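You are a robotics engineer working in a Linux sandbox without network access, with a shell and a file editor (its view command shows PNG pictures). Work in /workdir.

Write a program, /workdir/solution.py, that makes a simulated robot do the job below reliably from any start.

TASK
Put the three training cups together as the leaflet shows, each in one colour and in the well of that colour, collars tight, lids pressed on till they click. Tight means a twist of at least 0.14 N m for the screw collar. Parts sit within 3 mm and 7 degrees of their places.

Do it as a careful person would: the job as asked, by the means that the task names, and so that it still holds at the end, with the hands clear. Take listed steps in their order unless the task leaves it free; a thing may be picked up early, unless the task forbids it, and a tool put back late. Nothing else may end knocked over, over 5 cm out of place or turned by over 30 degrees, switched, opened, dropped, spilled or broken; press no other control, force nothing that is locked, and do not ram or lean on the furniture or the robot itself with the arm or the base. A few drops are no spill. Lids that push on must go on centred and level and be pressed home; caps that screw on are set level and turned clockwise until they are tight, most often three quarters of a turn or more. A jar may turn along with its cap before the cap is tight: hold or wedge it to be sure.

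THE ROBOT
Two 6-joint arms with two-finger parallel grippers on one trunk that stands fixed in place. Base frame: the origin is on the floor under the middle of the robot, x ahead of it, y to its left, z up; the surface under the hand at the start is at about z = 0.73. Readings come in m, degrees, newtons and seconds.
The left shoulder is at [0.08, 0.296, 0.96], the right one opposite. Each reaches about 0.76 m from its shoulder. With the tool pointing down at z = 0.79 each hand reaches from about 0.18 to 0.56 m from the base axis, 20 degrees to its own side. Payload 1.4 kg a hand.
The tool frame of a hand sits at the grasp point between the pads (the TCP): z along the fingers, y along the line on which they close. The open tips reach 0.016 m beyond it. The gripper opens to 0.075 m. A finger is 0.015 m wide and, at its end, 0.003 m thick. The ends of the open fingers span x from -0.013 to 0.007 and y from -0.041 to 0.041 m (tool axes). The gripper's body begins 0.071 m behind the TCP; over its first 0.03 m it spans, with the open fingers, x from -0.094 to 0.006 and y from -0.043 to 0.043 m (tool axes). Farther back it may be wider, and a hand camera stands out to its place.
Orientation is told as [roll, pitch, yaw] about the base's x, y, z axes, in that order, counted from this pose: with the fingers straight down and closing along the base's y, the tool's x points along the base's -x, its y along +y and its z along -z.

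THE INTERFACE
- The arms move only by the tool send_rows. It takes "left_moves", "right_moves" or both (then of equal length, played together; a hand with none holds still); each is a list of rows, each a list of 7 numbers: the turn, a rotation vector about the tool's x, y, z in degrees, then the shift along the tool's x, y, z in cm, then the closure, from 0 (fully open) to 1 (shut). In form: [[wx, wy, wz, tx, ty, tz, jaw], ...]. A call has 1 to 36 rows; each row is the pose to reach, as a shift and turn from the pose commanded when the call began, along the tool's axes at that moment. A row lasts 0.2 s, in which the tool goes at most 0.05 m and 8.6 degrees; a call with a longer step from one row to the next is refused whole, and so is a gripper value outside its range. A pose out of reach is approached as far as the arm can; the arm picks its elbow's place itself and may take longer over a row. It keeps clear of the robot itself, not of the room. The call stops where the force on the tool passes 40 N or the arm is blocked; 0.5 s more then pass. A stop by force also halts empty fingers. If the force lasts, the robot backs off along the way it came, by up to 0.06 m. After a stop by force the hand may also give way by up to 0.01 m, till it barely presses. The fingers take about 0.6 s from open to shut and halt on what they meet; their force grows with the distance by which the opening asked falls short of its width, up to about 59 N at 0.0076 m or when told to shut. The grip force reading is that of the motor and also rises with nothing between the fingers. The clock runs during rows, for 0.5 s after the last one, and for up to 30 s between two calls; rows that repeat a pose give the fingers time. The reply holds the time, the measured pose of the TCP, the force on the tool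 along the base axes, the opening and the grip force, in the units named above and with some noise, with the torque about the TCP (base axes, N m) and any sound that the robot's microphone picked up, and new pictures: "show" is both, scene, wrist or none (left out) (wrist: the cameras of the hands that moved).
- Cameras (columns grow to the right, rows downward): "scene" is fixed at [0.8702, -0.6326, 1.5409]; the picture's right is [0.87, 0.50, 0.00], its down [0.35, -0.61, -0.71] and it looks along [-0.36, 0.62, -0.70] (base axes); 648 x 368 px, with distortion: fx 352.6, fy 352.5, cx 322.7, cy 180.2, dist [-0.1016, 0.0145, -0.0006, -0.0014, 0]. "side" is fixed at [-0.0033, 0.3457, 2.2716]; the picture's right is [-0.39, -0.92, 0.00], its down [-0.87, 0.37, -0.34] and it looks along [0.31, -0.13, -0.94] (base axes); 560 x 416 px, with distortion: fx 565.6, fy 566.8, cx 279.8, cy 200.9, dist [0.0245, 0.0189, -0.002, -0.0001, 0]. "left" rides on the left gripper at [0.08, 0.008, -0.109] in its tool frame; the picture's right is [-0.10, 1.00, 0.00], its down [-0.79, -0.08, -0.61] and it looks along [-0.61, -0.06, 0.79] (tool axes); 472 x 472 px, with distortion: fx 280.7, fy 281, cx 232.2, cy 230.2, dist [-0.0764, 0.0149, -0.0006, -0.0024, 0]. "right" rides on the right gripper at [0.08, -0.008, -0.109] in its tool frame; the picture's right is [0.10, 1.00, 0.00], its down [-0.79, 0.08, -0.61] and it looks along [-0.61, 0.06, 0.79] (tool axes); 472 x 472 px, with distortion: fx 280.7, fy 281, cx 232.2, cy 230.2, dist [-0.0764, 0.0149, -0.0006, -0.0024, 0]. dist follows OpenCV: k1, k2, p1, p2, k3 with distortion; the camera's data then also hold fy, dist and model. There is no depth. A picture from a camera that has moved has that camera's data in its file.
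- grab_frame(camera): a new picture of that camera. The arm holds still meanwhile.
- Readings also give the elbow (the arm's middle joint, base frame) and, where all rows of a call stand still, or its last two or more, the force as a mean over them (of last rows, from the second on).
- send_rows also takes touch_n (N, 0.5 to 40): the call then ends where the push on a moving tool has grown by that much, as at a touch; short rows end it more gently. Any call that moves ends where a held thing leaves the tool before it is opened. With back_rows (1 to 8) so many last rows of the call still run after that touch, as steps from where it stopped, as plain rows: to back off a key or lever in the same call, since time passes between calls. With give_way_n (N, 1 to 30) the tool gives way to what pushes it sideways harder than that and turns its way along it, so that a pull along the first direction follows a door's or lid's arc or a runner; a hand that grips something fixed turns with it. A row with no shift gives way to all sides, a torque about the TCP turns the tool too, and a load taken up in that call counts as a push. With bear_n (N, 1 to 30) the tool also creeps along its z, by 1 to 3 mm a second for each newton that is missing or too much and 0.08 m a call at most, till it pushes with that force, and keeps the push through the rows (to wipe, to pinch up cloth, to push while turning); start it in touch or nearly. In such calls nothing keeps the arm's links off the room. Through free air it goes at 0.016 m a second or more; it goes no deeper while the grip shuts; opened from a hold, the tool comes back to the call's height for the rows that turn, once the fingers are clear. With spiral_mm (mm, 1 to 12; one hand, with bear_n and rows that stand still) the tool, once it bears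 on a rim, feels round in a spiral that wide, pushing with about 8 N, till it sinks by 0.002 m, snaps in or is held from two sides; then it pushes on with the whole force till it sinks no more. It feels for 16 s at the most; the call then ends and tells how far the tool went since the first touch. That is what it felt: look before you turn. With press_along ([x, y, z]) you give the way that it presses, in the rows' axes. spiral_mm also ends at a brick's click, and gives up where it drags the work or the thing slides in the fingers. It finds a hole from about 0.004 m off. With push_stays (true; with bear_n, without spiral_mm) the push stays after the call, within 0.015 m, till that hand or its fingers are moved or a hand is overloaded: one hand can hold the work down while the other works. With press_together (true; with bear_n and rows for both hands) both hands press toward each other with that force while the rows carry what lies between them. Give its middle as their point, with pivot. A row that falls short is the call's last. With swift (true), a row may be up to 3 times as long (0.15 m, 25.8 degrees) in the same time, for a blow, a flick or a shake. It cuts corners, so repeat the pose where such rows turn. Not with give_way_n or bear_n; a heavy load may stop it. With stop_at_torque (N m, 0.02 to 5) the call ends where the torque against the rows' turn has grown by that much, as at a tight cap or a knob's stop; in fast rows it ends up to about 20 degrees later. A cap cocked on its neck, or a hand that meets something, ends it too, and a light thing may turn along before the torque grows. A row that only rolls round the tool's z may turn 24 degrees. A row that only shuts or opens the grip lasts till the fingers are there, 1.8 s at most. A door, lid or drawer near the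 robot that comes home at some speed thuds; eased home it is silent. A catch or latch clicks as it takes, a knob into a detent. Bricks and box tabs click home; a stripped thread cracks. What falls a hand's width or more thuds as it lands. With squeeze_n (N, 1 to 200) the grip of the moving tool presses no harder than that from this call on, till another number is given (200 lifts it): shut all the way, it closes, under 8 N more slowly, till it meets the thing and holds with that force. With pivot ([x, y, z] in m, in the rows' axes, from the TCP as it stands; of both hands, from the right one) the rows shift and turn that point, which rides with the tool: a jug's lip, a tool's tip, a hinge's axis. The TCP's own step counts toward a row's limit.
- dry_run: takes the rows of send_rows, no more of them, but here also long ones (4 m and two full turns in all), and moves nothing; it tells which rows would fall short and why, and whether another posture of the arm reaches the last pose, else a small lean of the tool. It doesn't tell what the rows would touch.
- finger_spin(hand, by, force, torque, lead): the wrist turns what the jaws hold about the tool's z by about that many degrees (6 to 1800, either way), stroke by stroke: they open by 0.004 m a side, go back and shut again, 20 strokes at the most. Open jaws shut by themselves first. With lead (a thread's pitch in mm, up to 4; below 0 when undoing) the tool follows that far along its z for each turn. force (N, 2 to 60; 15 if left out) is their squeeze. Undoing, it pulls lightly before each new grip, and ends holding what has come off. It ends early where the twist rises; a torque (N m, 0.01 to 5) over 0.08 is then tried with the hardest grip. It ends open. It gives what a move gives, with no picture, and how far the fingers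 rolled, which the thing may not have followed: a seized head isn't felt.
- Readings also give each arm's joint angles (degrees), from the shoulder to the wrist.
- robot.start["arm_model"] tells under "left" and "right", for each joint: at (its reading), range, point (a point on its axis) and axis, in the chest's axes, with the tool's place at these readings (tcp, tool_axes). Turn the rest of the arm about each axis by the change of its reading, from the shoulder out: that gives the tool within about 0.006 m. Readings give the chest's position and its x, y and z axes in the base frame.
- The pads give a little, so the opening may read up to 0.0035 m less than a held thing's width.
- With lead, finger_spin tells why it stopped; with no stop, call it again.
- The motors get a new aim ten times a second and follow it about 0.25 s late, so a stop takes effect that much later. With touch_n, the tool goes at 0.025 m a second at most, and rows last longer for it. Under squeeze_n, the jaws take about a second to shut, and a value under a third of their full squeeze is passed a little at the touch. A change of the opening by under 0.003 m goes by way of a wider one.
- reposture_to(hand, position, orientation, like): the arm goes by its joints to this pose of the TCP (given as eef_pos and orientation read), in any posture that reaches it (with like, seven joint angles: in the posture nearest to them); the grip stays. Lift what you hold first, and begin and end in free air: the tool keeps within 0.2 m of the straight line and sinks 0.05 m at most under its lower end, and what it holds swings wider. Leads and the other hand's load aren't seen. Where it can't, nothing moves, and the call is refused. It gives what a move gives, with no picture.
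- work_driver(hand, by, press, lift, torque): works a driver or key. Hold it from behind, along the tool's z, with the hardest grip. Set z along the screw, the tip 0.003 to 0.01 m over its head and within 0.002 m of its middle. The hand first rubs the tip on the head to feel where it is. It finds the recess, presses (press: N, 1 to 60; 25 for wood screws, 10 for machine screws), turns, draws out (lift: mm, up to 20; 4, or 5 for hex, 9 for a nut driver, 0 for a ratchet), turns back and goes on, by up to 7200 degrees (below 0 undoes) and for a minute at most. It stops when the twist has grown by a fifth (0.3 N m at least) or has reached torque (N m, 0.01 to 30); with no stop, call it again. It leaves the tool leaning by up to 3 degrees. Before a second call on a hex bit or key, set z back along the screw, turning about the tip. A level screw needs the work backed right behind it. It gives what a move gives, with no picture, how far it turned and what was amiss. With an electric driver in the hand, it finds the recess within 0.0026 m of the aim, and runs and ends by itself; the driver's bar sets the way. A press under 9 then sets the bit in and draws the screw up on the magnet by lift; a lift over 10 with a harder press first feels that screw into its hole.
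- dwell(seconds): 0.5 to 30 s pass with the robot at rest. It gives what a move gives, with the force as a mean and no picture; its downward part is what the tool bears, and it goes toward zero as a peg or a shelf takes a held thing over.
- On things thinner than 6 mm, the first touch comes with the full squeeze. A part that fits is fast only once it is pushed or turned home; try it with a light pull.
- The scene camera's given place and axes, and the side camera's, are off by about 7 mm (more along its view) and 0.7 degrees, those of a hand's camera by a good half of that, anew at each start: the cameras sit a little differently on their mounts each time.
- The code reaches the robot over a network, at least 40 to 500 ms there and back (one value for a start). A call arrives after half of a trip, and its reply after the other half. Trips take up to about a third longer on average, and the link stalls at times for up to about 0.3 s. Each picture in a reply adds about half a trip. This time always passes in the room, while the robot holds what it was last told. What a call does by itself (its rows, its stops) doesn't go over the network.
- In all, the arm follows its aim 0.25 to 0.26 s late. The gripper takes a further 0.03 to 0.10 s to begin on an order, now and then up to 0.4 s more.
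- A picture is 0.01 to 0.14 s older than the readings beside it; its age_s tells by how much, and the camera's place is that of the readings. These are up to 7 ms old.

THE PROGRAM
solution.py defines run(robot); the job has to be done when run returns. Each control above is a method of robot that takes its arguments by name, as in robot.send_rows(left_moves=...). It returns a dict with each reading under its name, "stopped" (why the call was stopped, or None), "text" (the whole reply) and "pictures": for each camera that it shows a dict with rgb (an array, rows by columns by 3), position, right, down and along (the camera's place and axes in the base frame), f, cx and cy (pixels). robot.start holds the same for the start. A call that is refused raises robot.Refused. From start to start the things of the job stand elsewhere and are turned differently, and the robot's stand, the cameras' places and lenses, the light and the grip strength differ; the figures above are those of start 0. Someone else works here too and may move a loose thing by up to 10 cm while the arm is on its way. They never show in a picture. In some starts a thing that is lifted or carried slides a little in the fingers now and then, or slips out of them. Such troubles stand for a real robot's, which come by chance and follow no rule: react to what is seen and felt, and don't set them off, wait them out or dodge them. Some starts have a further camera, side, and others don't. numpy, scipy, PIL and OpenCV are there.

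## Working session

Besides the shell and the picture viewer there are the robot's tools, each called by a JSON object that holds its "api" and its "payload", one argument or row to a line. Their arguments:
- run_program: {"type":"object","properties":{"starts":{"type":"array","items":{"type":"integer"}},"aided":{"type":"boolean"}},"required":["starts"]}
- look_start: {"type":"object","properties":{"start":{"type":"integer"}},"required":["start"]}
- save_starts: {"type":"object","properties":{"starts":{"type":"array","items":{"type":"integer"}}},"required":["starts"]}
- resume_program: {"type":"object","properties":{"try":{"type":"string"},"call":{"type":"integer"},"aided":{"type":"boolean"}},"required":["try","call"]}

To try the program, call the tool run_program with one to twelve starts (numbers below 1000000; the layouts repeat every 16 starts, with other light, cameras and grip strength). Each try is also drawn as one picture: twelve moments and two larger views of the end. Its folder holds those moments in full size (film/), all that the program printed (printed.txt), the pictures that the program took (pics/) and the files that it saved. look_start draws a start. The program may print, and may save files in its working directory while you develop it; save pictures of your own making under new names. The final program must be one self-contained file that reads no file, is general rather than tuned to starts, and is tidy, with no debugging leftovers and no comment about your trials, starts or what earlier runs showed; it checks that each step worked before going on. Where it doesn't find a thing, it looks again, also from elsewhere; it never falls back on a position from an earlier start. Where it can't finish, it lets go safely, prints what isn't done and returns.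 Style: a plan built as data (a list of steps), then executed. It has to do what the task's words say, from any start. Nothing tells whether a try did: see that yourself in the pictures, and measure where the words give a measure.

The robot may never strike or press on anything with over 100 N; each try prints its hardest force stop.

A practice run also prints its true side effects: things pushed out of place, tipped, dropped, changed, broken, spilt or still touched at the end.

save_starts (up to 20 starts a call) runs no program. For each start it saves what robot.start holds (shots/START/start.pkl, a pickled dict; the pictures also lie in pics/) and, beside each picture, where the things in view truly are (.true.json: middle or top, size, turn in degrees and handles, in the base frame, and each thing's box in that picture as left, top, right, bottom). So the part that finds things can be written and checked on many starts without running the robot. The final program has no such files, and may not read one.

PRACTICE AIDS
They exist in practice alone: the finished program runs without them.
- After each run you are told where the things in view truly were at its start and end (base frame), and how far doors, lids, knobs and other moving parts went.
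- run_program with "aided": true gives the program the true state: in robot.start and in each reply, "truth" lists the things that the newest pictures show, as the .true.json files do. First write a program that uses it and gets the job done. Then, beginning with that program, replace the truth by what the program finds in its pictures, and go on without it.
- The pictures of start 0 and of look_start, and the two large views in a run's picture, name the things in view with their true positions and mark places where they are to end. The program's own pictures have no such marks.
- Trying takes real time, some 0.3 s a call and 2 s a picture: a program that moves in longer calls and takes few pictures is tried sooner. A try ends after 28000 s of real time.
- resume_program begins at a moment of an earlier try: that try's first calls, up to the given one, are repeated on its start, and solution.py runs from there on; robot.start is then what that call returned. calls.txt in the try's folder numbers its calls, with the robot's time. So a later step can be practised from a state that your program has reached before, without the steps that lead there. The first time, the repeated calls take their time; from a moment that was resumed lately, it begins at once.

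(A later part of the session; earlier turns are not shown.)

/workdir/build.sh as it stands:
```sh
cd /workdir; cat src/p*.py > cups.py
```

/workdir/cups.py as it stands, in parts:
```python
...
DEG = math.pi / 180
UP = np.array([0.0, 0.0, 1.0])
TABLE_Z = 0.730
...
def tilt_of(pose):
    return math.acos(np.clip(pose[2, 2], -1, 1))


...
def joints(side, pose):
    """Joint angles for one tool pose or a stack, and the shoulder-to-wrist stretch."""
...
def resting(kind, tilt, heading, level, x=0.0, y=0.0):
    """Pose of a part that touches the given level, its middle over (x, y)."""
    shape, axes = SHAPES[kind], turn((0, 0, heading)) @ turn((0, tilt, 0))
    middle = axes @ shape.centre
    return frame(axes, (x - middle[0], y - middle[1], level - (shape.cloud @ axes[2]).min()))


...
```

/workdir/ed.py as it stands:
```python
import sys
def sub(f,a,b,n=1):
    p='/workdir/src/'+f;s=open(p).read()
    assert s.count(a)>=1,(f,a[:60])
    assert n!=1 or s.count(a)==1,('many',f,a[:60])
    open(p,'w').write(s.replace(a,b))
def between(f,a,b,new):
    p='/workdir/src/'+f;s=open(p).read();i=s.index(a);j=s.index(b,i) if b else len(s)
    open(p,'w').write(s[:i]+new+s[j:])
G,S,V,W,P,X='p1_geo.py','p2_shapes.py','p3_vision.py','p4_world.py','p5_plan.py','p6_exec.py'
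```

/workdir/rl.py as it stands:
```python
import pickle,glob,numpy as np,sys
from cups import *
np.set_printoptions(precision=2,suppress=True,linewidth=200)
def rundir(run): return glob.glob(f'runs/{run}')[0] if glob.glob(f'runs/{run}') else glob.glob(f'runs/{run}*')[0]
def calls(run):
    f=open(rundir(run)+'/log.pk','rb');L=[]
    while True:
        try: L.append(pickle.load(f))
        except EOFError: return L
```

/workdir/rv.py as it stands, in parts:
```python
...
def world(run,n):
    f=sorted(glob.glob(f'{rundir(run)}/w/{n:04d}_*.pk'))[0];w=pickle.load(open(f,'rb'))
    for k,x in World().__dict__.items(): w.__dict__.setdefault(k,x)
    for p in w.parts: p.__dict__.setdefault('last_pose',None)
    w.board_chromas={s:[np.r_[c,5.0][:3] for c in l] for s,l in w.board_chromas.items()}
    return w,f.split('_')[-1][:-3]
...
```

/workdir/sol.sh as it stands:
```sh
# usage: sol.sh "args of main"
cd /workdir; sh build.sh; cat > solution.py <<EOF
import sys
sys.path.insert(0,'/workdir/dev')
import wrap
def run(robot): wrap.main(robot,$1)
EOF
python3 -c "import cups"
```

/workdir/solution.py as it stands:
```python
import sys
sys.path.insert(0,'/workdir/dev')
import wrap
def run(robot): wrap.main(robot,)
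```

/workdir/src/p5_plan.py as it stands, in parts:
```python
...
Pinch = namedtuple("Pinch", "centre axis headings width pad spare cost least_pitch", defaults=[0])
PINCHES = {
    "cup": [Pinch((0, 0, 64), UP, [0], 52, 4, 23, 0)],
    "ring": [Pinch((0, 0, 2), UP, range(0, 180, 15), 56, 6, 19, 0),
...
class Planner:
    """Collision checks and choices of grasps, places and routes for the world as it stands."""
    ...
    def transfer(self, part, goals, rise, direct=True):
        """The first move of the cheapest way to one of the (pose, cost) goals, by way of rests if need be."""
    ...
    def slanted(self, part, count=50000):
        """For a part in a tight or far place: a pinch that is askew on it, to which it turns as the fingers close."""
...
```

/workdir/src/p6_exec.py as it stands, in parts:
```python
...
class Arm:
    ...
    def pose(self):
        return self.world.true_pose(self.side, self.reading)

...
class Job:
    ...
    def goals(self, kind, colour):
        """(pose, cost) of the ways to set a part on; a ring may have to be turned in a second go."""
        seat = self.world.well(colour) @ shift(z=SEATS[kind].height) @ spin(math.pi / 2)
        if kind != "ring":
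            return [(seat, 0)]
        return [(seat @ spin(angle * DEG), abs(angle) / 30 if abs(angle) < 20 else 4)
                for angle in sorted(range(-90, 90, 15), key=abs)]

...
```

```bash
cd /workdir; sed -n 95,183p src/p2_shapes.py
```

```text
        x, y = np.cos(angle), np.sin(angle)
        flanks = np.c_[radius * x, radius * y, height, -up * x, -up * y, out,
                       out * x, out * y, up, np.ones(len(x))][np.abs(cos) < 1]

        point, tangent = self.tubes[:, :3], unit(self.tubes[:, 3:])
        normal = unit(cross(tangent, eye - point))
        tubes = [np.c_[point + self.TUBE * n, tangent, n, np.ones(len(n))] for n in (normal, -normal)]
        rows = np.concatenate([rims, flanks, *tubes])
        return rows[:, :3], rows[:, 3:6], rows[:, 6:9], rows[:, 9] > 0, np.full(len(rows), colour)


class HolderShape:
    """The wooden holder: three wells, each with a coloured floor and a coloured dot."""
    HALF = np.array([42 * MM, 145 * MM])
    TOP, FLOOR, WELL, PITCH = 27 * MM, 7.4 * MM, 27 * MM, 95 * MM
    handle = ()

    def __init__(self):
        rows = []
        for colour in CUP_COLOURS:
            well = self.well(colour)
            for centre, radius, count, tint in ((well * (1, 1, 0) + self.TOP * UP, self.WELL, 48, -1),
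                                                (well + 0.1 * MM * UP, 20 * MM, 40, colour),
                                                ((-34.3 * MM, well[1], self.TOP + 0.1 * MM), 4.7 * MM, 16, colour)):
                out = circle(count)
                rows.append(np.c_[centre + radius * out, cross(UP, out), out if tint >= 0 else -out,
                                  np.full(count, tint)])
        for out in np.array([(1, 0, 0), (-1, 0, 0), (0, 1, 0), (0, -1, 0)], float):
            middle = out * np.r_[self.HALF, 0] + self.TOP * UP
            half = cross(UP, out) * np.r_[self.HALF - 15 * MM, 0]
            rows.append(np.array([[*point, *unit(half), *out, -1]
                                  for point in along(middle - half, middle + half, 6 * MM)]))
        self.rows = np.concatenate(rows)
        self.cloud = box_points(np.r_[-self.HALF, 0], np.r_[self.HALF, self.TOP], 6 * MM)
        self.centre, self.radius = UP * self.TOP / 2, 0.152

    def well(self, colour):
        return np.array([0, self.PITCH * (1 - colour), self.FLOOR])

    def contains(self, x, y, z):
        aside = y - np.clip(np.round(y / self.PITCH), -1, 1) * self.PITCH
        hollow = (x * x + aside * aside < self.WELL ** 2) & (z > self.FLOOR)
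        return (np.abs(x) < self.HALF[0]) & (np.abs(y) < self.HALF[1]) & (z > 0) & (z < self.TOP) & ~hollow

    def outline(self, eye, colour):
        rows = self.rows
        return rows[:, :3], rows[:, 3:6], rows[:, 6:9], rows[:, 9] >= 0, rows[:, 9].astype(int)


def blocks(shape, starts, directions, length=1.0):
    """Which of the rays, given in the shape's frame, run into it."""
    middle = ((shape.centre - starts) * directions).sum(1)
    square = shape.radius ** 2 - ((shape.centre - starts) ** 2).sum(1) + middle ** 2
    half = np.sqrt(np.maximum(square, 0))
    near, far = np.maximum(middle - half, 0.8 * MM), np.minimum(middle + half, length)
    hit = (square > 0) & (far > near)
    if hit.any():
        first = (starts[hit] + near[hit, None] * directions[hit]).T.astype(np.float32)
        run = ((far - near)[hit, None] * directions[hit]).T.astype(np.float32)
        hit[hit] = shape.contains(*(first[..., None] + run[..., None] * RAY_STEPS)).any(1)
    return hit


SHAPES = {
    "cup": Shape([(0, 0), (24, 0), (25.9, 2.5), (25.9, 80.1), (21.1, 80), (21.1, 83), (21.7, 85), (21.7, 95.3),
                  (20.8, 97.8), (18.3, 97.8), (18.3, 3), (0, 3)]),
    "ring": Shape([(22.2, 0), (28, 0), (28, 4.1), (22.2, 4.1)],
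                  [(30, 0.2), (45.5, -1.4), (50.4, -17.9), (50.3, -25.2), (43.5, -51)]),
    "spout": Shape([(0, 0), (16.6, 0), (17.6, 1.3), (17.6, 6), (20.8, 6), (21, 8), (12.5, 8), (12.5, 19),
                    (8.1, 25.4), (7.5, 35.3), (6.5, 36.9), (5, 37.9), (0, 38)]),
    "collar": Shape([(22.8, 0), (26.5, 0), (26.5, 17.1), (25.7, 18.2), (21.6, 18.1), (21.5, 23.6), (20.2, 25),
                     (13.8, 24.9), (13.5, 15.6), (22.8, 15.6)]),
    "lid": Shape([(22, 0), (24.9, 0), (24.9, 25.9), (23.9, 29.8), (22.2, 32.4), (19.2, 34.6), (15.9, 35.1),
                  (0, 35.1), (0, 32), (22, 29)]),
    "peg": Shape([(0, 0), (24.5, 0), (24.5, 58), (21.5, 61), (0, 61)]),
    "floor": Shape([(0, 0), (20, 0), (20, 1), (0, 1)]),
    "holder": HolderShape(),
}
ASSEMBLY = ("cup", "ring", "spout", "collar", "lid")

# Ways a part may lie: tilt, number of directions to try, over which angle, and whether it is usual.
LIES = {
    "cup": ((0, 1, 360, True), (90, 24, 360, False)),
    "ring": ((0, 18, 180, True), (65, 36, 360, True), (180, 18, 180, False)),
    "spout": ((0, 1, 360, True), (22, 6, 360, True), (115, 12, 360, False)),
    "collar": ((0, 1, 360, True), (20, 6, 360, True), (90, 12, 360, False), (180, 1, 360, False)),
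    "lid": ((0, 1, 360, True), (20, 6, 360, True), (90, 12, 360, False), (180, 1, 360, False)),
}
```

```bash
cd /workdir; export OMP_NUM_THREADS=1; sed -n '80,140p' dev/wrap.py; python - <<'E'
from ed import *
sub(P,'''    "cup": [Pinch((0, 0, 64), UP, [0], 52, 4, 23, 0)],''','''    "cup": [Pinch((0, 0, 64), UP, [0], 52, 4, 23, 0), Pinch((0, 0, 22), UP, [0], 52, 4, 23, 5)],''')
E
sh build.sh; cat > s39.py <<'E'
from rv import *
w,h=world('035_start83',39)
for p in w.parts: p.failed_holds=[]
def d(side,M):
    q,s=joints(side,M);return f'{side[0]}{np.round(M[:3,3]*1000).astype(int)} q{np.round(q/DEG).astype(int)}'
cup=w.parts[1];j=Job.__new__(Job);j.world=w
import time
for hd in (23,203,113,293):
    cup.pose=resting('cup',90*DEG,hd*DEG,TABLE_Z,.218+.008,.406)
    for i in range(4):
        t0=time.time();pl=Planner(w,cup);t=pl.transfer(cup,j.goals('cup',0),.03)
        if t is None: t=pl.slanted(cup);print(hd,'slanted',t and d(t.side,cup.pose@t.grasp.pose));break
        print(hd,d(t.side,cup.pose@t.grasp.pose),np.round(t.grasp.pose[:3,3]*1000),round(t.cost,1),t.rest is not None and (np.round(t.rest[:3,3]*1000),round(tilt_of(t.rest)/DEG)),round(time.time()-t0,1))
        if t.rest is None: break
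        cup.pose=t.rest
E
timeout 570 python s39.py
```

```text
    F=open('out.txt','w');R=Rob(robot);os.makedirs('w',exist_ok=True)
    C.print=lambda *a:(say('PRINT',*a),sys.exc_info()[0] not in (None,Trouble) and traceback.print_exc(file=F))
    job=Job(R);first=0
    if resume:
        first,R.n,w,arms,ch=pickle.load(open(resume,'rb'));job.world=w;job.chosen=ch
        for s,d in arms.items(): job.arms[s].__dict__.update(d,world=w,reply=robot.start)
    install(job);att=Job.attempt;steps=[s for st in C.PLAN for s in st]
    def attempt(j,step):
        i=steps.index(step) if step in steps else 99
        if i<first or stop and i>=stop or only and i not in only: return True
        pickle.dump((i,R.n,j.world,{s:{k:v for k,v in a.__dict__.items() if k not in('robot','world','reply')} for s,a in j.arms.items()},j.chosen),open('w/step%02d_%d.pk'%(i,R.n),'wb'))
        a=step.arguments;c=step.colour;EXTRA.clear()
        FOCUS[:]=[] if c is None else [(a[0],c),(SEATS[a[0]].base,c)] if len(a)==2 else [('collar',c),('ring',c),('cup',c)] if 'screw' in step.text else [('lid',c),('collar',c)]+[('ring',c)]*('check' in step.text)
        say('=====',i,step.text,'real %.0f cpu %.0f'%(time.time()-T0,time.process_time()));r=att(j,step)
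        if i==0:
            for p in j.world.parts: say('   ',show(p))
        return r
    Job.attempt=attempt;C.Job=type('J',(),{'__new__':lambda *a:job})
    try:
        C.run(R)
        if after: after(job)
    except (Exception,Cap): traceback.print_exc(file=F)
    say('END real %.0f cpu %.0f'%(time.time()-T0,time.process_time()))
    for p in job.world.parts: say('   ',show(p))
23 slanted l[240 410 760] q[-13  34 127  34 110 -13]
203 slanted l[250 414 759] q[-22  16 145  12 110  33]
113 l[221 420 760] q[-11  29 138  32 106 -78] [-4. -1. 64.] 12.8 (array([290., -49., 756.]), 90) 0.7
113 l[290  19 758] q[ 40  28 138 -19  57 -40] [-2. -0. 68.] 3.6 False 0.1
293 l[232 391 760] q[  5  30 143  22 116 -58] [-4.  0. 65.] 2.7 False 0.1
```

```bash
cd /workdir; sh sol.sh "stop=3,cap=200"; awk '$1>=186 && $1<=335' runs/035_start78/out.txt | cut -c1-250 | sed 's/| pink cup \[\([^]]*\)\].*err/| cup \1 err/' | head -150
```

```text
188 529s   look l | yellow ring [511.7 94.3 828.4] t0.2 h75 q0.80/98 err[5.7 4.4 1.9] T0 Y-106.0 | yellow cup [511.4 94.5 748.2] t0.0 h-29 q0.85/82 err[5.4 4.5 0.2] T0 Y-43.0
188 529s ===== 7 put the ring on the pink cup real 655 cpu 74
188 529s  plan t pink ring [729.7 225.1 790.7] t6.9 h19 UNSEEN err[5.8 5.9 2.3] T7 Y18.0 l [724.4 225.6 795.7] q[20 91 -7] d0.504 lean47 b50 w56 c5.0 -> False
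190 538s     travel l [688.1 229.4 829.8] q[13 91 -7] d0.471 lean47 [-1.4 0.5 -10.3]
191 539s   look l | pink ring [729.6 225.1 790.7] t6.9 h19 q0.77/193 err[5.7 5.9 2.3] T7 Y18.0 | cup 511.1 -2.0 748.0 err[6.1 3.6 0.0] T0 Y-49.0
192 544s     creep [-0.8 0.4 -0.9] [-0.0 0.3 -0.0] F [-2.6, 0.2, -0.2]
193 546s     closed 55.9
195 549s   look l | pink ring [727.3 225.3 817.4] t6.7 h21 q0.61/141 err[1.1 4.2 6.1] T12 Y20.0 | cup 511.1 -2.0 748.0 err[6.1 3.6 0.0] T0 Y-49.0 grip [-1.8 -1.1 -2.1] [-0.1 2.0 -3.5] w55.9
195 549s  placing l [512.8 2.1 833.8] q[ 58  39 -81] d0.491 lean52
196 557s     travel l [512.9 0.6 872.5] q[ 66  39 -81] d0.500 lean52 [-3.5 -2.0 -6.8]
197 558s   look l | pink ring [515.2 0.3 874.0] t0.5 h-75 q0.57/127 err[6.4 7.4 3.5] T6 Y-77.0 | cup 511.2 -2.0 748.0 err[6.2 3.7 -0.0] T0 Y-49.0 grip [-2.1 -0.9 -1.6] [0.8 2.0 -3.2] w55.9
198 562s     creep [0.7 0.0 1.5] [-0.0 -0.2 0.2] F [1.1, -1.0, 0.3]
199 563s   look l | pink ring [510.1 -3.3 850.9] t1.1 h-76 q0.56/109 err[6.8 8.3 3.4] T5 Y-77.0 | cup 511.1 -1.9 748.0 err[6.1 3.7 0.0] T0 Y-49.0 grip [-2.1 -0.8 -1.1] [1.2 1.0 -3.0] w55.9
200 568s     creep pace free [-1.7 1.4 -7.8] [0.6 0.4 -0.1] F [0.7, 0.9, 1.7]
201 571s     creep [0.6 -0.7 6.0] [-0.5 -0.4 -0.2] F [0.4, 0.2, -0.5]
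202 573s     creep [0.6 -0.0 1.3] [-0.2 -0.2 -0.2] F [2.2, -0.3, -0.4]
203 574s   look l | pink ring [508.4 -2.7 851.8] t1.1 h-74 q0.64/125 err[7.2 7.7 3.3] T7 Y-76.0 | cup 511.1 -2.3 748.0 err[6.1 3.4 0.0] T0 Y-48.0 grip [-2.6 -0.5 -1.2] [1.5 1.6 -3.5] w55.9
204 579s     creep pace free [-1.6 2.0 -7.6] [1.0 0.6 0.1] F [1.1, 0.5, 0.4]
205 582s     creep [0.6 -0.5 -0.1] [0.1 0.0 -0.1] F [-2.4, 0.8, -1.2]
206 585s     creep [0.3 -0.2 0.0] [-0.0 -0.0 0.0] F [-0.9, 0.8, 0.1]
207 586s   look l | pink ring [512.5 -3.0 853.2] t0.5 h-75 q0.48/130 err[7.4 7.1 2.7] T6 Y-76.0 | cup 510.2 -1.7 748.1 err[6.1 3.9 0.1] T0 Y-47.0 grip [-2.7 -0.4 -1.0] [1.7 1.9 -3.8] w56.3
208 591s     creep pace free [-1.0 1.1 -7.6] [1.0 0.0 0.1] F [-1.1, 0.4, 0.3]
209 594s     creep [-1.2 -1.0 2.1] [-0.0 -0.1 -0.1] F [2.0, -1.5, 0.1]
210 596s     creep [0.6 -0.4 2.3] [-0.2 -0.3 -0.1] F [-2.4, -0.1, -1.0]
211 598s   look l | pink ring [504.3 -5.0 851.6] t1.8 h-70 q0.69/122 err[7.6 7.1 3.1] T6 Y-72.0 | cup 510.4 -1.7 748.1 err[6.3 3.9 0.1] T0 Y-47.0 grip [-5.0 -0.8 0.5] [-1.5 1.8 -8.2] w55.6
212 601s     creep [-1.5 0.5 -6.4] [0.3 0.6 -0.0] F [0.7, -0.2, -0.7]
213 602s   look l | pink ring [508.5 -2.5 859.5] t0.2 h-76 q0.68/138 err[7.5 6.5 3.0] T5 Y-77.0 | cup 510.4 -1.6 748.1 err[6.3 3.9 0.1] T0 Y-47.0 grip [-4.9 -1.0 0.5] [-0.4 2.0 -7.9] w55.6
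214 608s     creep pace free [-2.1 0.6 -7.0] [0.7 0.5 0.1] F [0.5, 0.3, 0.5]
215 610s     creep [0.1 -0.4 -0.5] [-0.2 -0.2 -0.1] F [-2.8, 1.1, 1.0]
215 610s PRINT put the ring on the pink cup: the pink ring would not go on
216 612s PRINT put aside pink ring
216 612s  placing l [346.8 -83.1 787.6] q[-31  87  -9] d0.296 lean52
217 618s     travel l [346.8 -83.1 807.6] q[-26  87  -9] d0.298 lean52 [-1.6 0.9 -6.8]
218 619s   look l | pink ring [352.1 -91.6 812.3] t1.3 h-27 q0.63/121 err[5.6 3.6 3.8] T10 Y-26.0 | cup 510.4 -1.8 748.1 err[6.3 3.8 0.1] T0 Y-46.0 grip [-6.5 -0.8 -0.5] [1.0 3.3 -7.8] w55.6
219 623s     creep free [-2.1 1.4 -3.4] [0.6 0.4 0.1] F [-0.2, -0.7, -0.7]
219 623s     let go
222 627s   look l ~pink ring ~pink lid | pink ring [370.9 -99.2 755.2] t64.7 h-18 q0.80/209 err[7.9 2.7 -0.3] T65 Y-18.0 | cup 510.4 -1.8 748.1 err[6.3 3.8 0.1] T0 Y-46.0
222 627s  plan t pink ring [370.9 -99.2 755.2] t64.7 h-18 q0.80/209 err[7.9 2.7 -0.3] T65 Y-18.0 r [371.5 -44.8 753.2] q[  63   87 -111] d0.435 lean16 b55 w8 c12.1 -> False
223 641s     travel l [280.0 520.0 980.0] q[67 90  0] d0.394 lean10 [-1.5 0.9 -4.3]
226 654s     travel r [383.4 -37.4 801.2] q[  73   87 -111] d0.454 lean16 [2.4 -0.5 -3.5]
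227 655s   look r | pink ring [370.5 -98.7 755.6] t65.0 h-18 q0.82/195 err[7.4 3.1 0.2] T65 Y-18.0 | cup 510.5 -1.9 748.1 err[6.4 3.7 0.1] T0 Y-46.0
228 661s     creep [3.6 -0.1 2.1] [-0.1 -0.3 -0.2] F [-0.3, 0.4, 0.8]
229 663s     creep [2.8 0.5 2.2] [0.1 -0.3 -0.2] F [-1.8, -1.0, 0.4]
230 666s     creep [3.0 0.6 1.9] [-0.1 -0.3 -0.1] F [-0.4, -1.4, 0.2]
231 668s     creep [1.8 0.7 1.0] [0.1 -0.3 -0.0] F [-0.9, -0.5, 0.0]
232 671s     creep [1.6 -0.7 2.0] [0.1 0.1 -0.1] F [-0.1, -1.2, 0.5]
233 674s     creep [0.9 -0.0 -0.3] [0.1 -0.2 0.0] F [0.5, 0.1, -0.2]
234 676s     closed 10.2
236 679s   look r | pink ring [368.6 -101.2 782.4] t66.0 h-17 q0.84/169 err[7.1 2.9 0.5] T66 Y-21.0 | cup 510.5 -1.8 748.1 err[6.4 3.8 0.1] T0 Y-46.0 grip [0.3 -1.2 -0.1] [-0.5 -0.1 -1.4] w10.2
236 679s  placing r [469.8 -32.0 812.5] q[47 35 88] d0.450 lean55
238 689s     travel r [469.1 -33.0 863.1] q[60 46 92] d0.458 lean44 [-0.4 1.1 -2.6]
239 690s   look r | pink ring [510.9 -0.4 874.3] t12.9 h120 q0.86/148 err[6.5 4.2 1.4] T13 Y120.0 | cup 510.7 -1.6 748.1 err[6.6 4.0 0.1] T0 Y-46.0 grip [0.6 -1.5 -0.2] [-0.6 -0.2 -1.7] w10.2
240 694s     creep [0.6 2.2 1.8] [0.3 -0.1 0.1] F [-1.0, 0.1, -0.4]
241 695s   look r | pink ring [511.5 -2.9 855.8] t12.1 h119 q0.85/143 err[6.5 4.0 0.9] T12 Y120.0 | cup 510.7 -1.8 748.1 err[6.6 3.8 0.1] T0 Y-46.0 grip [0.7 -1.6 -0.4] [-0.7 -0.2 -1.8] w10.2
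242 698s     creep [0.4 1.7 2.2] [0.3 -0.3 0.2] F [-0.5, -0.3, -0.8]
243 699s   look r | pink ring [510.2 -1.3 855.8] t12.2 h119 q0.86/143 err[6.1 4.5 0.8] T12 Y120.0 | cup 510.7 -1.8 748.2 err[6.6 3.8 0.2] T0 Y-46.0 grip [0.8 -1.6 -0.4] [-0.8 -0.2 -1.8] w10.2
244 702s     creep [1.5 1.1 1.6] [0.2 -0.2 0.0] F [-0.4, 0.2, -0.1]
245 703s   look r ~spout | pink ring [508.8 0.1 856.4] t12.2 h120 q0.86/142 err[6.7 3.9 1.4] T12 Y120.0 | cup 510.7 -1.9 748.2 err[6.6 3.8 0.2] T0 Y-46.0 grip [0.8 -1.7 -0.5] [-0.8 -0.2 -1.8] w10.2
246 711s     creep pace free [-0.4 1.3 0.8] [0.2 0.1 -0.1] F [-1.3, -0.3, -0.7]
247 715s     creep pace free [-0.1 0.0 -0.6] [-0.3 0.1 -0.1] F [1.6, -0.3, 1.0]
248 716s   look r | pink ring [510.1 -2.4 827.9] t0.4 h120 q0.85/75 err[6.2 3.8 0.4] T0 Y120.0 | cup 510.8 -1.9 748.2 err[5.7 3.8 0.2] T0 Y-48.0 grip [0.9 -1.8 -0.3] [-0.7 -0.1 -1.9] w10.2
248 716s     let go
251 721s   look r -spout | pink ring [510.5 -3.5 828.3] t0.5 h120 q0.83/99 err[6.3 2.6 1.8] T0 Y120.0 | cup 511.3 -2.5 748.2 err[6.2 3.2 0.2] T0 Y-48.0
251 721s  plan t pink ring [510.5 -3.5 828.3] t0.5 h120 q0.83/99 err[6.3 2.6 1.8] T0 Y120.0 r [507.8 -6.3 835.1] q[ 41  84 -11] d0.469 lean25 b25 w56 c0.7 -> False
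253 731s     travel r [493.1 -21.4 880.5] q[ 45  84 -12] d0.463 lean25 [0.1 1.4 2.8]
254 732s   look r | pink ring [510.3 -3.0 828.1] t0.4 h120 q0.77/65 err[6.2 3.0 1.6] T0 Y120.0 | cup 511.2 -2.3 748.3 err[6.1 3.4 0.3] T0 Y-48.0
255 737s     creep [0.8 -0.8 -1.6] [-0.0 0.0 -0.2] F [-2.4, -1.7, -0.5]
256 740s     closed 54.5
258 743s   look r | pink ring [507.0 -3.5 851.2] t0.9 h120 q0.77/118 err[6.8 3.2 0.7] T1 Y120.0 | cup 511.2 -2.3 748.3 err[6.2 3.5 0.3] T0 Y-48.0 grip [0.1 -0.1 0.2] [0.6 -0.4 -0.0] w54.5
258 743s  placing r [507.6 -2.7 837.2] q[43 97 18] d0.474 lean25
259 747s     travel r [507.4 -8.5 880.8] q[36 87 19] d0.455 lean30 [2.7 -1.5 6.7]
260 748s   look r | pink ring [507.8 -2.8 865.5] t11.4 h91 q0.79/148 err[6.3 3.0 1.5] T11 Y91.0 | cup 511.2 -2.2 748.3 err[6.2 3.6 0.3] T0 Y-48.0 grip [0.2 -0.0 0.1] [0.7 -0.4 -0.2] w54.5
261 752s     creep [-0.1 0.8 0.2] [0.1 -0.1 -0.1] F [-2.3, -1.9, -0.4]
262 753s   look r | pink ring [511.9 -7.1 858.5] t11.8 h90 q0.77/138 err[6.9 3.9 0.5] T12 Y90.0 | cup 511.1 -2.1 748.2 err[6.1 3.7 0.2] T0 Y-48.0 grip [0.2 -0.0 0.2] [0.8 -0.4 -0.2] w54.5
263 756s     creep [-1.2 -0.6 0.3] [-0.1 0.0 0.1] F [1.2, 1.2, 0.1]
264 757s   look r | pink ring [512.3 -5.0 858.0] t12.1 h90 q0.80/138 err[6.4 3.1 1.0] T12 Y90.0 | cup 511.1 -2.1 748.2 err[6.1 3.7 0.2] T0 Y-48.0 grip [0.2 -0.1 0.2] [0.8 -0.4 -0.3] w54.5
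265 764s     creep pace free [0.8 0.1 -0.7] [-0.3 0.2 -0.1] F [-2.0, 0.4, -0.2]
266 768s     creep pace free [0.5 0.1 -2.3] [-0.3 0.0 -0.1] F [0.3, 0.2, -1.0]
267 769s   look r | pink ring [510.1 -0.7 829.6] t0.4 h90 UNSEEN err[7.1 3.5 1.1] T1 Y90.0 | cup 510.7 -0.5 748.2 err[6.7 4.3 0.2] T0 Y-49.0 grip [0.2 -0.1 0.2] [0.8 -0.4 -0.3] w54.5
267 769s     let go
270 774s   look r | pink ring [509.5 -0.1 827.9] t0.1 h90 q0.74/61 err[5.6 3.9 1.4] T0 Y90.0 | cup 510.0 0.1 748.2 err[6.0 5.0 0.2] T0 Y-49.0
270 774s ===== 8 put a spout on the teal cup real 961 cpu 101
270 774s  plan t spout [517.2 -323.1 741.0] t0.1 h-9 UNSEEN err[8.1 1.9 0.0] T0 Y-2.0 r [509.4 -321.9 778.6] q[-32  96   5] d0.275 lean50 b50 w16 c0.9 -> False
272 782s     travel r [471.5 -315.7 810.7] q[-29  97   6] d0.240 lean50 [-5.1 -0.2 -4.9]
273 783s   look r ~pink lid | spout [517.2 -323.0 741.0] t0.1 h-9 q0.77/134 err[8.2 2.0 -0.0] T0 Y-2.0 | teal cup [510.8 188.9 748.3] t0.4 h-0 UNSEEN err[5.0 4.2 0.3] T0 Y-70.0
274 788s     creep [-2.0 1.9 0.9] [0.1 -0.1 0.0] F [-0.1, 0.6, 0.0]
275 790s     creep [0.2 2.0 2.4] [0.2 -0.3 -0.0] F [-0.2, -1.2, -1.3]
276 793s     creep [0.4 -0.0 0.8] [0.1 -0.1 -0.3] F [-1.3, -0.7, -1.0]
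277 795s     closed 14.3
279 798s   look r | spout [515.2 -323.9 770.4] t0.8 h-6 q0.69/119 err[8.4 2.2 0.4] T1 Y1.0 | teal cup [510.8 189.0 748.3] t0.4 h-0 UNSEEN err[4.9 4.3 0.3] T0 Y-70.0 grip [0.6 -0.1 -0.3] [-2.5 0.9 -2.2] w14.3
279 798s  placing r [506.4 185.9 879.5] q[20 95  4] d0.493 lean51
280 806s     travel r [503.1 181.7 910.6] q[-3 95  4] d0.452 lean63 [1.6 1.2 -9.4]
281 807s   look r | spout [511.0 190.4 883.4] t12.9 h45 q0.59/118 err[5.2 5.2 0.9] T12 Y52.0 | teal cup [510.6 189.1 748.3] t0.4 h-0 q0.74/61 err[4.7 4.4 0.3] T0 Y-70.0 grip [0.6 -0.1 -0.2] [-2.6 0.8 -2.3] w14.3
282 811s     creep [2.2 -0.0 -0.7] [-0.1 -0.3 0.1] F [-0.9, -0.9, -0.1]
283 812s   look r | spout [507.9 191.7 859.1] t12.3 h45 q0.54/118 err[4.2 4.7 0.6] T11 Y52.0 | teal cup [510.8 189.1 748.3] t0.4 h-0 q0.78/72 err[4.9 4.3 0.3] T0 Y-70.0 grip [0.4 -0.1 -1.2] [-2.3 0.3 -2.2] w14.3
284 815s     creep [2.5 -0.8 0.6] [-0.1 -0.3 -0.1] F [0.2, -0.3, -0.5]
285 816s   look r | spout [510.2 192.5 857.0] t11.1 h46 q0.52/118 err[4.8 4.7 0.6] T11 Y53.0 | teal cup [510.8 189.0 748.3] t0.4 h-0 q0.78/73 err[5.0 4.3 0.3] T0 Y-70.0 grip [0.7 -0.1 -0.3] [-2.9 1.2 -2.5] w14.3
286 819s     creep [1.8 -1.4 0.2] [-0.0 -0.3 -0.0] F [-1.6, -1.6, 0.0]
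287 820s   look r | spout [511.0 192.5 858.1] t11.9 h45 q0.55/118 err[5.4 5.6 0.7] T11 Y52.0 | teal cup [510.9 189.0 748.3] t0.4 h-0 q0.79/72 err[5.1 4.3 0.3] T0 Y-70.0 grip [0.6 -0.1 -0.1] [-2.7 1.1 -2.4] w14.3
288 828s     creep pace free [1.2 -1.3 -4.8] [-0.3 0.3 0.1] F [2.1, 2.9, 0.3]
289 832s     creep [1.3 -0.4 0.7] [-0.3 0.1 -0.1] F [0.3, 1.1, 0.4]
290 835s     creep [1.1 -0.4 0.7] [-0.1 -0.1 0.0] F [-1.7, -3.3, 0.0]
291 836s   look r | spout [508.6 189.3 858.1] t10.7 h46 q0.58/93 err[6.1 3.8 0.8] T10 Y52.0 | teal cup [510.6 189.0 748.3] t0.4 h-0 q0.79/68 err[5.8 3.3 0.3] T0 Y-70.0 grip [1.3 -0.1 -1.3] [-2.8 3.3 -2.5] w14.2
292 839s     creep [0.8 -1.0 2.6] [0.1 -0.3 -0.1] F [0.7, 1.1, 0.0]
293 840s   look r | spout [508.5 191.1 855.5] t11.4 h46 q0.55/120 err[5.8 3.3 0.1] T11 Y52.0 | teal cup [510.7 189.0 748.3] t0.4 h-1 q0.78/62 err[5.9 3.3 0.3] T0 Y-70.0 grip [1.6 -0.1 -1.7] [-2.7 4.1 -2.3] w14.2
294 848s     creep pace free [0.2 0.5 -4.4] [-0.2 0.3 0.2] F [-1.6, -1.8, -1.0]
295 851s     creep [0.3 0.7 0.7] [0.2 -0.2 0.1] F [1.2, 0.9, -0.3]
296 854s     creep [-0.9 -0.3 -3.2] [-0.1 0.0 0.2] F [-0.8, -1.4, -0.5]
297 856s   look r | spout [515.3 192.5 862.0] t11.7 h45 q0.57/106 err[6.7 4.6 0.6] T10 Y52.0 | teal cup [510.9 188.8 748.3] t0.4 h-1 q0.77/69 err[7.2 5.1 0.3] T0 Y-70.0 grip [1.7 -0.2 -2.0] [-2.5 4.6 -2.2] w14.2
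299 865s     creep pace free [-1.0 -1.0 -7.6] [-0.8 0.6 0.1] F [0.1, -0.1, 0.8]
300 868s     creep [2.0 0.3 1.1] [-0.0 -0.3 -0.2] F [-1.8, -1.5, -0.5]
301 871s     creep [-1.7 -0.1 -0.5] [-0.1 0.2 0.1] F [0.1, 0.0, -0.4]
302 872s   look r | spout [509.4 190.5 858.3] t11.4 h46 q0.63/97 err[6.6 3.7 0.9] T10 Y52.0 | teal cup [510.9 189.0 748.3] t0.4 h-1 q0.78/71 err[6.1 3.3 0.3] T0 Y-71.0 grip [2.0 -0.2 -2.5] [-2.7 5.7 -2.5] w14.2
303 875s     creep [-0.0 0.9 0.5] [0.1 -0.0 0.4] F [-0.6, -1.6, -0.1]
304 876s   look r | spout [509.4 189.9 857.7] t11.0 h46 q0.59/95 err[6.6 4.3 0.3] T11 Y51.0 | teal cup [510.8 189.1 748.3] t0.5 h-1 q0.80/73 err[6.1 3.4 0.3] T0 Y-71.0 grip [1.9 -0.3 -1.8] [-2.9 6.7 -2.8] w14.2
305 879s     creep [-1.3 -0.2 -2.9] [-0.2 0.2 0.1] F [0.3, -0.1, -0.2]
306 880s   look r | spout [508.4 192.2 861.3] t12.1 h48 q0.50/116 err[6.3 4.2 0.9] T12 Y51.0 | teal cup [510.9 189.0 748.3] t0.5 h-1 q0.79/70 err[6.1 3.3 0.3] T0 Y-71.0 grip [2.0 -0.3 -2.3] [-4.5 6.8 -4.1] w14.2
308 890s     creep pace free [-1.4 -1.9 -6.8] [-1.0 0.8 0.1] F [0.3, -0.4, 0.0]
309 892s     creep [1.4 -0.3 -1.7] [-0.1 0.0 -0.0] F [1.5, 1.0, 0.4]
309 892s PRINT put a spout on the teal cup: the spout would not go on
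310 894s PRINT put aside spout
310 894s  placing r [346.2 -65.4 768.8] q[-58  72 -12] d0.182 lean57
311 900s     travel r [346.2 -65.4 788.8] q[-52  72 -12] d0.180 lean57 [-4.6 -3.4 -3.0]
312 902s   look r | spout [353.5 -55.3 754.1] t0.4 h57 q0.86/118 err[6.5 3.8 0.1] T1 Y65.0 | teal cup [511.0 188.9 748.3] t0.5 h-1 UNSEEN err[6.2 3.2 0.3] T0 Y-72.0 grip [2.3 -0.3 -3.0] [-2.0 7.5 -2.1] w14.2
313 905s     creep free [-3.7 -1.7 -0.8] [-0.3 0.4 -0.0] F [0.0, 0.5, -0.8]
313 905s     let go
316 910s   look r | spout [353.2 -60.3 729.9] t0.0 h58 q0.78/134 err[5.2 1.7 -0.1] T0 Y68.0 | teal cup [510.3 189.6 748.3] t0.5 h-1 q0.89/69 err[5.5 3.9 0.3] T0 Y-72.0
316 910s  plan t spout [353.2 -60.3 729.9] t0.0 h58 q0.78/134 err[5.2 1.7 -0.1] T0 Y68.0 l [350.2 -57.0 770.9] q[24 91  4] d0.403 lean20 b20 w16 c0.0 -> False
317 915s     travel r [280.0 -520.0 980.0] q[67 90  0] d0.394 lean10 [-1.7 2.0 2.3]
319 924s     travel l [338.5 -44.5 817.9] q[30 91  4] d0.395 lean20 [-1.4 3.0 -8.6]
320 925s   look l +spout | spout [354.3 -58.9 729.8] t0.1 h57 q0.80/126 err[6.3 3.1 -0.2] T0 Y68.0 | teal cup [510.3 189.7 748.3] t0.5 h-1 UNSEEN err[5.5 4.0 0.3] T0 Y-72.0
321 930s     creep [0.7 0.5 -2.2] [0.2 0.1 0.1] F [-0.4, 0.5, -0.9]
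322 932s     closed 14.2
324 935s   look l | spout [350.4 -56.7 755.4] t0.9 h56 q0.62/109 err[5.7 3.1 0.4] T1 Y68.0 | teal cup [510.3 189.6 748.3] t0.5 h-1 UNSEEN err[5.5 3.9 0.3] T0 Y-72.0 grip [-0.2 -0.1 -0.5] [0.2 -0.0 0.0] w14.2
324 935s  placing l [506.2 190.1 883.0] q[45 90 -1] d0.432 lean20
325 941s     travel l [500.1 192.9 914.1] q[30 90 -1] d0.388 lean32 [0.2 1.1 1.5]
326 942s   look l | spout [511.4 187.7 871.1] t11.5 h90 q0.78/107 err[4.8 4.6 0.7] T11 Y101.0 | teal cup [509.9 189.2 748.3] t0.5 h-1 q0.76/74 err[5.2 3.5 0.2] T0 Y-72.0 grip [0.1 -0.2 -0.6] [0.4 -0.1 0.4] w14.2
327 946s     creep [0.1 0.3 -0.5] [0.1 0.1 0.2] F [-0.3, -0.2, -0.7]
328 947s   look l | spout [512.5 189.9 858.4] t12.4 h91 q0.80/110 err[4.6 3.9 -0.0] T12 Y102.0 | teal cup [509.9 189.3 748.2] t0.4 h-1 q0.78/67 err[5.1 3.6 0.2] T0 Y-72.0 grip [0.2 -0.2 -0.6] [0.4 -0.4 0.5] w14.2
329 955s     creep pace free [-1.0 0.2 -1.7] [0.1 0.2 0.2] F [-0.7, 0.6, 0.2]
330 956s   look l | spout [511.6 189.9 840.6] t0.5 h92 q0.78/90 err[4.5 4.9 0.6] T0 Y102.0 | teal cup [510.3 189.5 748.2] t0.4 h-1 q0.86/41 err[4.5 4.7 0.2] T0 Y-70.0 grip [-0.1 -0.2 -0.5] [-0.3 -0.6 -1.5] w14.2
330 956s     let go
333 961s   look l | spout [510.9 190.4 841.1] t0.1 h92 q0.77/113 err[3.9 5.3 1.1] T0 Y102.0 | teal cup [510.4 189.9 748.2] t0.3 h-1 q0.80/37 err[4.6 5.1 0.2] T0 Y-70.0
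333 961s ===== 9 put a spout on the yellow cup real 1182 cpu 110
333 961s  plan t spout [459.6 -193.5 741.1] t0.0 h-173 UNSEEN err[7.6 2.5 0.1] T0 Y-99.0 r [453.2 -196.1 780.0] q[-17  84  -7] d0.269 lean40 b40 w16 c0.3 -> False
334 966s     travel l [280.0 520.0 980.0] q[67 90  0] d0.394 lean10 [-5.5 -0.6 2.1]
```

{"api": "run_program", "payload": {
  "starts": [83],
  "aided": true
}}

```text
start 83: the program ran to its end; ended at 154 s after 59 calls; force stops 0; side effects: none; picture: runs/036_start83/film.png
truly, at the start (base frame, m): training cup middle [0.319, 0.412, 0.756], turned -86.0 degrees; handle ring middle [0.6, -0.1, 0.771], turned -90.0 degrees; drinking spout middle [0.371, -0.313, 0.749], turned 56.0 degrees; training cup middle [0.336, 0.209, 0.756], turned 97.0 degrees; handle ring middle [0.612, 0.164, 0.77], turned -105.0 degrees; drinking spout middle [0.375, -0.105, 0.751], turned -171.0 degrees; training cup middle [0.58, 0.329, 0.79], turned 133.0 degrees; handle ring middle [0.6, -0.01, 0.771], turned -90.0 degrees; drinking spout middle [0.344, -0.227, 0.749], turned -63.0 degrees; screw collar middle [0.52, -0.206, 0.753], turned 57.0 degrees; cup lid middle [0.637, -0.4, 0.758], turned -147.0 degrees; screw collar middle [0.551, -0.382, 0.753], turned 91.0 degrees; cup lid middle [0.523, -0.476, 0.747], turned 43.0 degrees; screw collar middle [0.695, -0.194, 0.749], turned -173.0 degrees; cup lid middle [0.631, -0.305, 0.758], turned -142.0 degrees; cup holder middle [0.455, -0.01, 0.754], turned -90.0 degrees
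truly, at the end (base frame, m): training cup middle [0.456, 0.085, 0.797], turned 177.0 degrees; handle ring middle [0.6, -0.1, 0.771], turned -90.0 degrees; drinking spout middle [0.371, -0.313, 0.749], turned 56.0 degrees; training cup middle [0.336, 0.209, 0.756], turned 97.0 degrees; handle ring middle [0.612, 0.164, 0.77], turned -105.0 degrees; drinking spout middle [0.375, -0.105, 0.751], turned -171.0 degrees; training cup middle [0.58, 0.329, 0.79], turned 133.0 degrees; handle ring middle [0.6, -0.01, 0.771], turned -90.0 degrees; drinking spout middle [0.344, -0.227, 0.749], turned -63.0 degrees; screw collar middle [0.52, -0.206, 0.753], turned 57.0 degrees; cup lid middle [0.637, -0.4, 0.758], turned -147.0 degrees; screw collar middle [0.551, -0.382, 0.753], turned 91.0 degrees; cup lid middle [0.523, -0.476, 0.747], turned 43.0 degrees; screw collar middle [0.695, -0.194, 0.749], turned -173.0 degrees; cup lid middle [0.631, -0.305, 0.758], turned -142.0 degrees; cup holder middle [0.455, -0.01, 0.754], turned -90.0 degrees
```

```bash
cd /workdir; awk '$1>=24' runs/036_start83/out.txt | grep -v "^24 50s  *[a-z]* *[a-z]* \[" | cut -c1-220 | head -60; export OMP_NUM_THREADS=1; python rv.py 035_start78 195,197,199,203,213,218 1
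```

```text
24 49s   look r | 
24 49s   look r | 
24 49s   look r +yellow collar +teal lid +pink lid | 
24 49s   look r +yellow lid | 
24 49s   look r +spout +spout | 
24 49s   look r | 
24 49s   look r | 
24 49s     holder [461.0 -12.4 740.9] t0.0 h-0 q0.81/53
24 49s     teal cup [375.7 413.6 757.6] t90.1 h-176 UNSEEN err[7.8 -1.7 1.6] T90 Y-86.0
24 49s     yellow cup [392.0 214.3 756.6] t90.0 h-173 UNSEEN err[7.4 -0.7 0.6] T90 Y97.0
24 49s     pink cup [590.7 325.8 741.0] t0.3 h-14 UNSEEN err[10.9 -3.3 -0.0] T0 Y133.0
24 49s     teal ring [606.1 -104.0 797.8] t0.3 h89 UNSEEN err[6.2 -3.8 2.3] T0 Y-90.0
24 49s     yellow ring [619.8 160.6 796.8] t0.5 h75 UNSEEN err[8.0 -3.4 2.3] T0 Y-105.0
24 49s     pink ring [606.5 -13.8 798.2] t0.4 h89 q0.64/55 err[6.6 -3.8 2.7] T0 Y-90.0
24 49s     spout [383.4 -106.6 732.6] t8.7 h2 q0.85/65 err[5.5 -1.5 0.3] T8 Y-171.0
24 49s     spout [348.4 -228.8 730.0] t0.1 h5 q0.93/126 err[4.4 -1.9 -0.0] T0 Y-63.0
24 49s     spout [374.6 -315.3 729.9] t0.0 h2 q0.93/112 err[3.6 -2.3 -0.1] T0 Y56.0
24 49s     teal collar [525.2 -209.5 741.1] t0.1 h-133 UNSEEN err[5.2 -3.5 0.6] T0 Y57.0
24 49s     yellow collar [554.7 -386.2 741.1] t0.0 h-131 q0.86/133 err[3.7 -4.2 0.6] T0 Y91.0
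24 49s     pink collar [697.4 -198.9 737.5] t15.9 h3 UNSEEN err[5.8 -5.3 0.5] T15 Y-173.0
24 49s     teal lid [640.3 -405.1 741.0] t0.1 h-14 q0.98/62 err[3.3 -5.1 0.5] T0 Y-147.0
24 49s     yellow lid [525.7 -480.3 730.0] t0.0 h1 q0.94/78 err[2.7 -4.3 0.5] T0 Y43.0
24 49s     pink lid [635.7 -309.8 741.0] t0.1 h-5 q0.91/50 err[4.7 -4.8 0.5] T0 Y-142.0
24 49s ===== 1 make room round the holder real 44 cpu 8
24 49s ===== 2 stand the teal cup in its well real 52 cpu 16
24 49s  plan t teal cup [375.7 413.6 757.6] t90.1 h-176 UNSEEN err[7.8 -1.7 1.6] T90 Y-86.0 l [310.1 408.2 761.3] q[ 15 104 -11] d0.263 lean16 b85 w52 c11.1 -> [255.4 -34.6 755.8]
25 65s     travel r [280.0 -520.0 980.0] q[67 90  0] d0.394 lean10 [-1.3 -1.1 -0.4]
26 68s     travel l [306.5 395.0 809.3] q[ 27 104  -8] d0.269 lean16 [-4.9 -0.6 -4.7]
27 69s   look l | teal cup [375.8 414.0 757.3] t90.4 h-176 q0.70/170 err[7.9 -1.2 1.0] T90 Y-86.0 | holder [461.0 -12.2 740.9] t0.0 h-0 UNSEEN
28 74s     creep [-1.7 0.1 -1.0] [-0.1 0.4 0.1] F [-0.9, -0.3, 0.2]
29 77s     creep [0.0 -0.4 0.9] [-0.0 -0.1 0.1] F [-0.4, 0.4, -1.8]
30 79s     closed 50.7
32 82s   look l | teal cup [373.5 413.7 787.3] t89.8 h-176 q0.54/127 err[8.6 -1.4 0.5] T89 Y-79.0 | holder [461.0 -12.2 740.9] t0.0 h-0 UNSEEN grip [0.1 0.1 0.6] [0.2 -0.0 -0.1] w50.7
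32 82s  placing l [301.8 11.9 759.4] q[ 35  85 -81] d0.360 lean5
33 89s     travel l [301.8 11.9 779.4] q[ 39  85 -81] d0.363 lean5 [-2.5 1.6 -6.8]
34 90s   look l | teal cup [255.5 -35.4 780.9] t87.9 h46 q0.71/132 err[6.0 0.4 1.7] T87 Y-62.0 | holder [461.3 -12.7 740.9] t0.0 h-0 UNSEEN err[6.3 -2.7 0.4] T0 Y-90.0 grip [0.3 -0.2 2.8] [-4.5 2.2 0.6] w50.7
35 93s     creep free [-0.9 1.7 -2.8] [0.4 0.4 -0.2] F [0.5, 0.4, -0.2]
35 93s     let go
38 98s   look l | teal cup [255.2 -34.4 757.5] t90.1 h45 q0.69/170 err[6.7 0.3 1.4] T90 Y-45.0 | holder [461.3 -12.8 740.9] t0.0 h-0 UNSEEN err[6.3 -2.8 0.4] T0 Y-90.0
38 98s  plan t teal cup [255.2 -34.4 757.5] t90.1 h45 q0.69/170 err[6.7 0.3 1.4] T90 Y-45.0 l [299.9 12.3 761.5] q[14 57 74] d0.320 lean34 b60 w52 c2.9 -> False
41 107s     travel l [308.9 38.6 803.0] q[24 56 68] d0.321 lean34 [-4.5 1.5 -4.3]
42 108s   look l | teal cup [254.8 -35.4 756.1] t90.0 h45 q0.83/139 err[6.3 -0.6 0.1] T90 Y-45.0 | holder [461.5 -13.0 740.9] t0.0 h-0 q0.81/60 err[6.5 -3.0 0.4] T0 Y-90.0
43 113s     creep [-2.1 -0.0 -1.3] [0.2 0.3 -0.1] F [0.6, -0.3, 0.0]
44 116s     creep [0.2 0.6 -0.6] [-0.0 -0.2 0.1] F [-0.3, -0.1, -0.6]
45 118s     closed 51.2
47 121s   look l | teal cup [252.8 -35.0 785.0] t90.6 h45 q0.74/102 err[6.4 -1.2 -0.5] T90 Y-44.0 | holder [461.5 -13.0 740.9] t0.0 h-0 q0.64/67 err[6.5 -3.0 0.4] T0 Y-90.0 grip [0.7 -0.0 1.0] [0.6 0.4 0.4] w51.2
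47 121s  placing l [457.2 84.9 813.6] q[-46  88  -1] d0.245 lean60
48 127s     travel l [457.2 74.3 858.8] q[-23  98  -7] d0.277 lean55 [-1.1 0.8 -4.4]
49 128s   look l | teal cup [463.6 83.7 799.1] t11.8 h3 q0.70/102 err[8.0 -3.4 1.1] T11 Y179.0 | holder [461.5 -13.0 740.9] t0.0 h-0 q0.85/98 err[6.5 -3.0 0.4] T0 Y-90.0 grip [0.8 -0.0 0.2] [-2.1 0.9 -1.1] w51.2
50 132s     creep [1.0 0.4 -0.1] [-0.1 -0.2 0.1] F [0.1, 0.5, -0.1]
51 133s   look l | teal cup [460.8 83.4 779.6] t12.0 h-1 q0.68/103 err[7.5 -3.8 0.5] T12 Y176.0 | holder [461.5 -13.1 740.9] t0.0 h-0 q0.74/128 err[6.5 -3.1 0.4] T0 Y-90.0 grip [0.8 0.0 0.6] [-1.6 0.4 -0.7] w51.2
52 136s     creep [0.8 0.4 1.8] [-0.2 -0.2 0.0] F [-0.2, -0.1, -0.6]
53 137s   look l | teal cup [461.6 85.2 778.4] t12.4 h-1 q0.68/103 err[7.8 -3.3 0.3] T12 Y177.0 | holder [461.5 -13.1 740.9] t0.0 h-0 q0.74/128 err[6.5 -3.1 0.4] T0 Y-90.0 grip [0.8 0.1 0.4] [-1.5 0.6 -0.6] w51.2
54 145s     creep pace free [1.1 -0.5 0.4] [-0.3 -0.1 0.2] F [0.4, 0.1, -0.1]
55 148s     creep pace free [-0.9 -0.6 -0.7] [0.1 0.1 -0.1] F [-0.3, -0.5, 0.4]
56 149s   look l | teal cup [464.0 82.4 748.6] t0.4 h-0 q0.63/65 err[8.7 -3.6 0.6] T1 Y177.0 | holder [461.5 -13.2 740.8] t0.0 h-0 q0.71/81 err[6.5 -3.2 0.3] T0 Y-90.0 grip [0.7 0.2 0.5] [-1.6 0.5 -0.5] w51.2
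56 149s     let go
59 154s   look l | teal cup [462.9 82.4 747.5] t1.2 h2 q0.67/92 err[7.8 -3.1 -0.5] T0 Y177.0 | holder [461.4 -13.0 740.9] t0.0 h-1 q0.77/95 err[6.4 -3.0 0.4] T0 Y-90.0
59 154s END real 150 cpu 23
59 154s     holder [461.4 -13.0 740.9] t0.0 h-1 q0.77/95 err[6.4 -3.0 0.4] T0 Y-90.0
```

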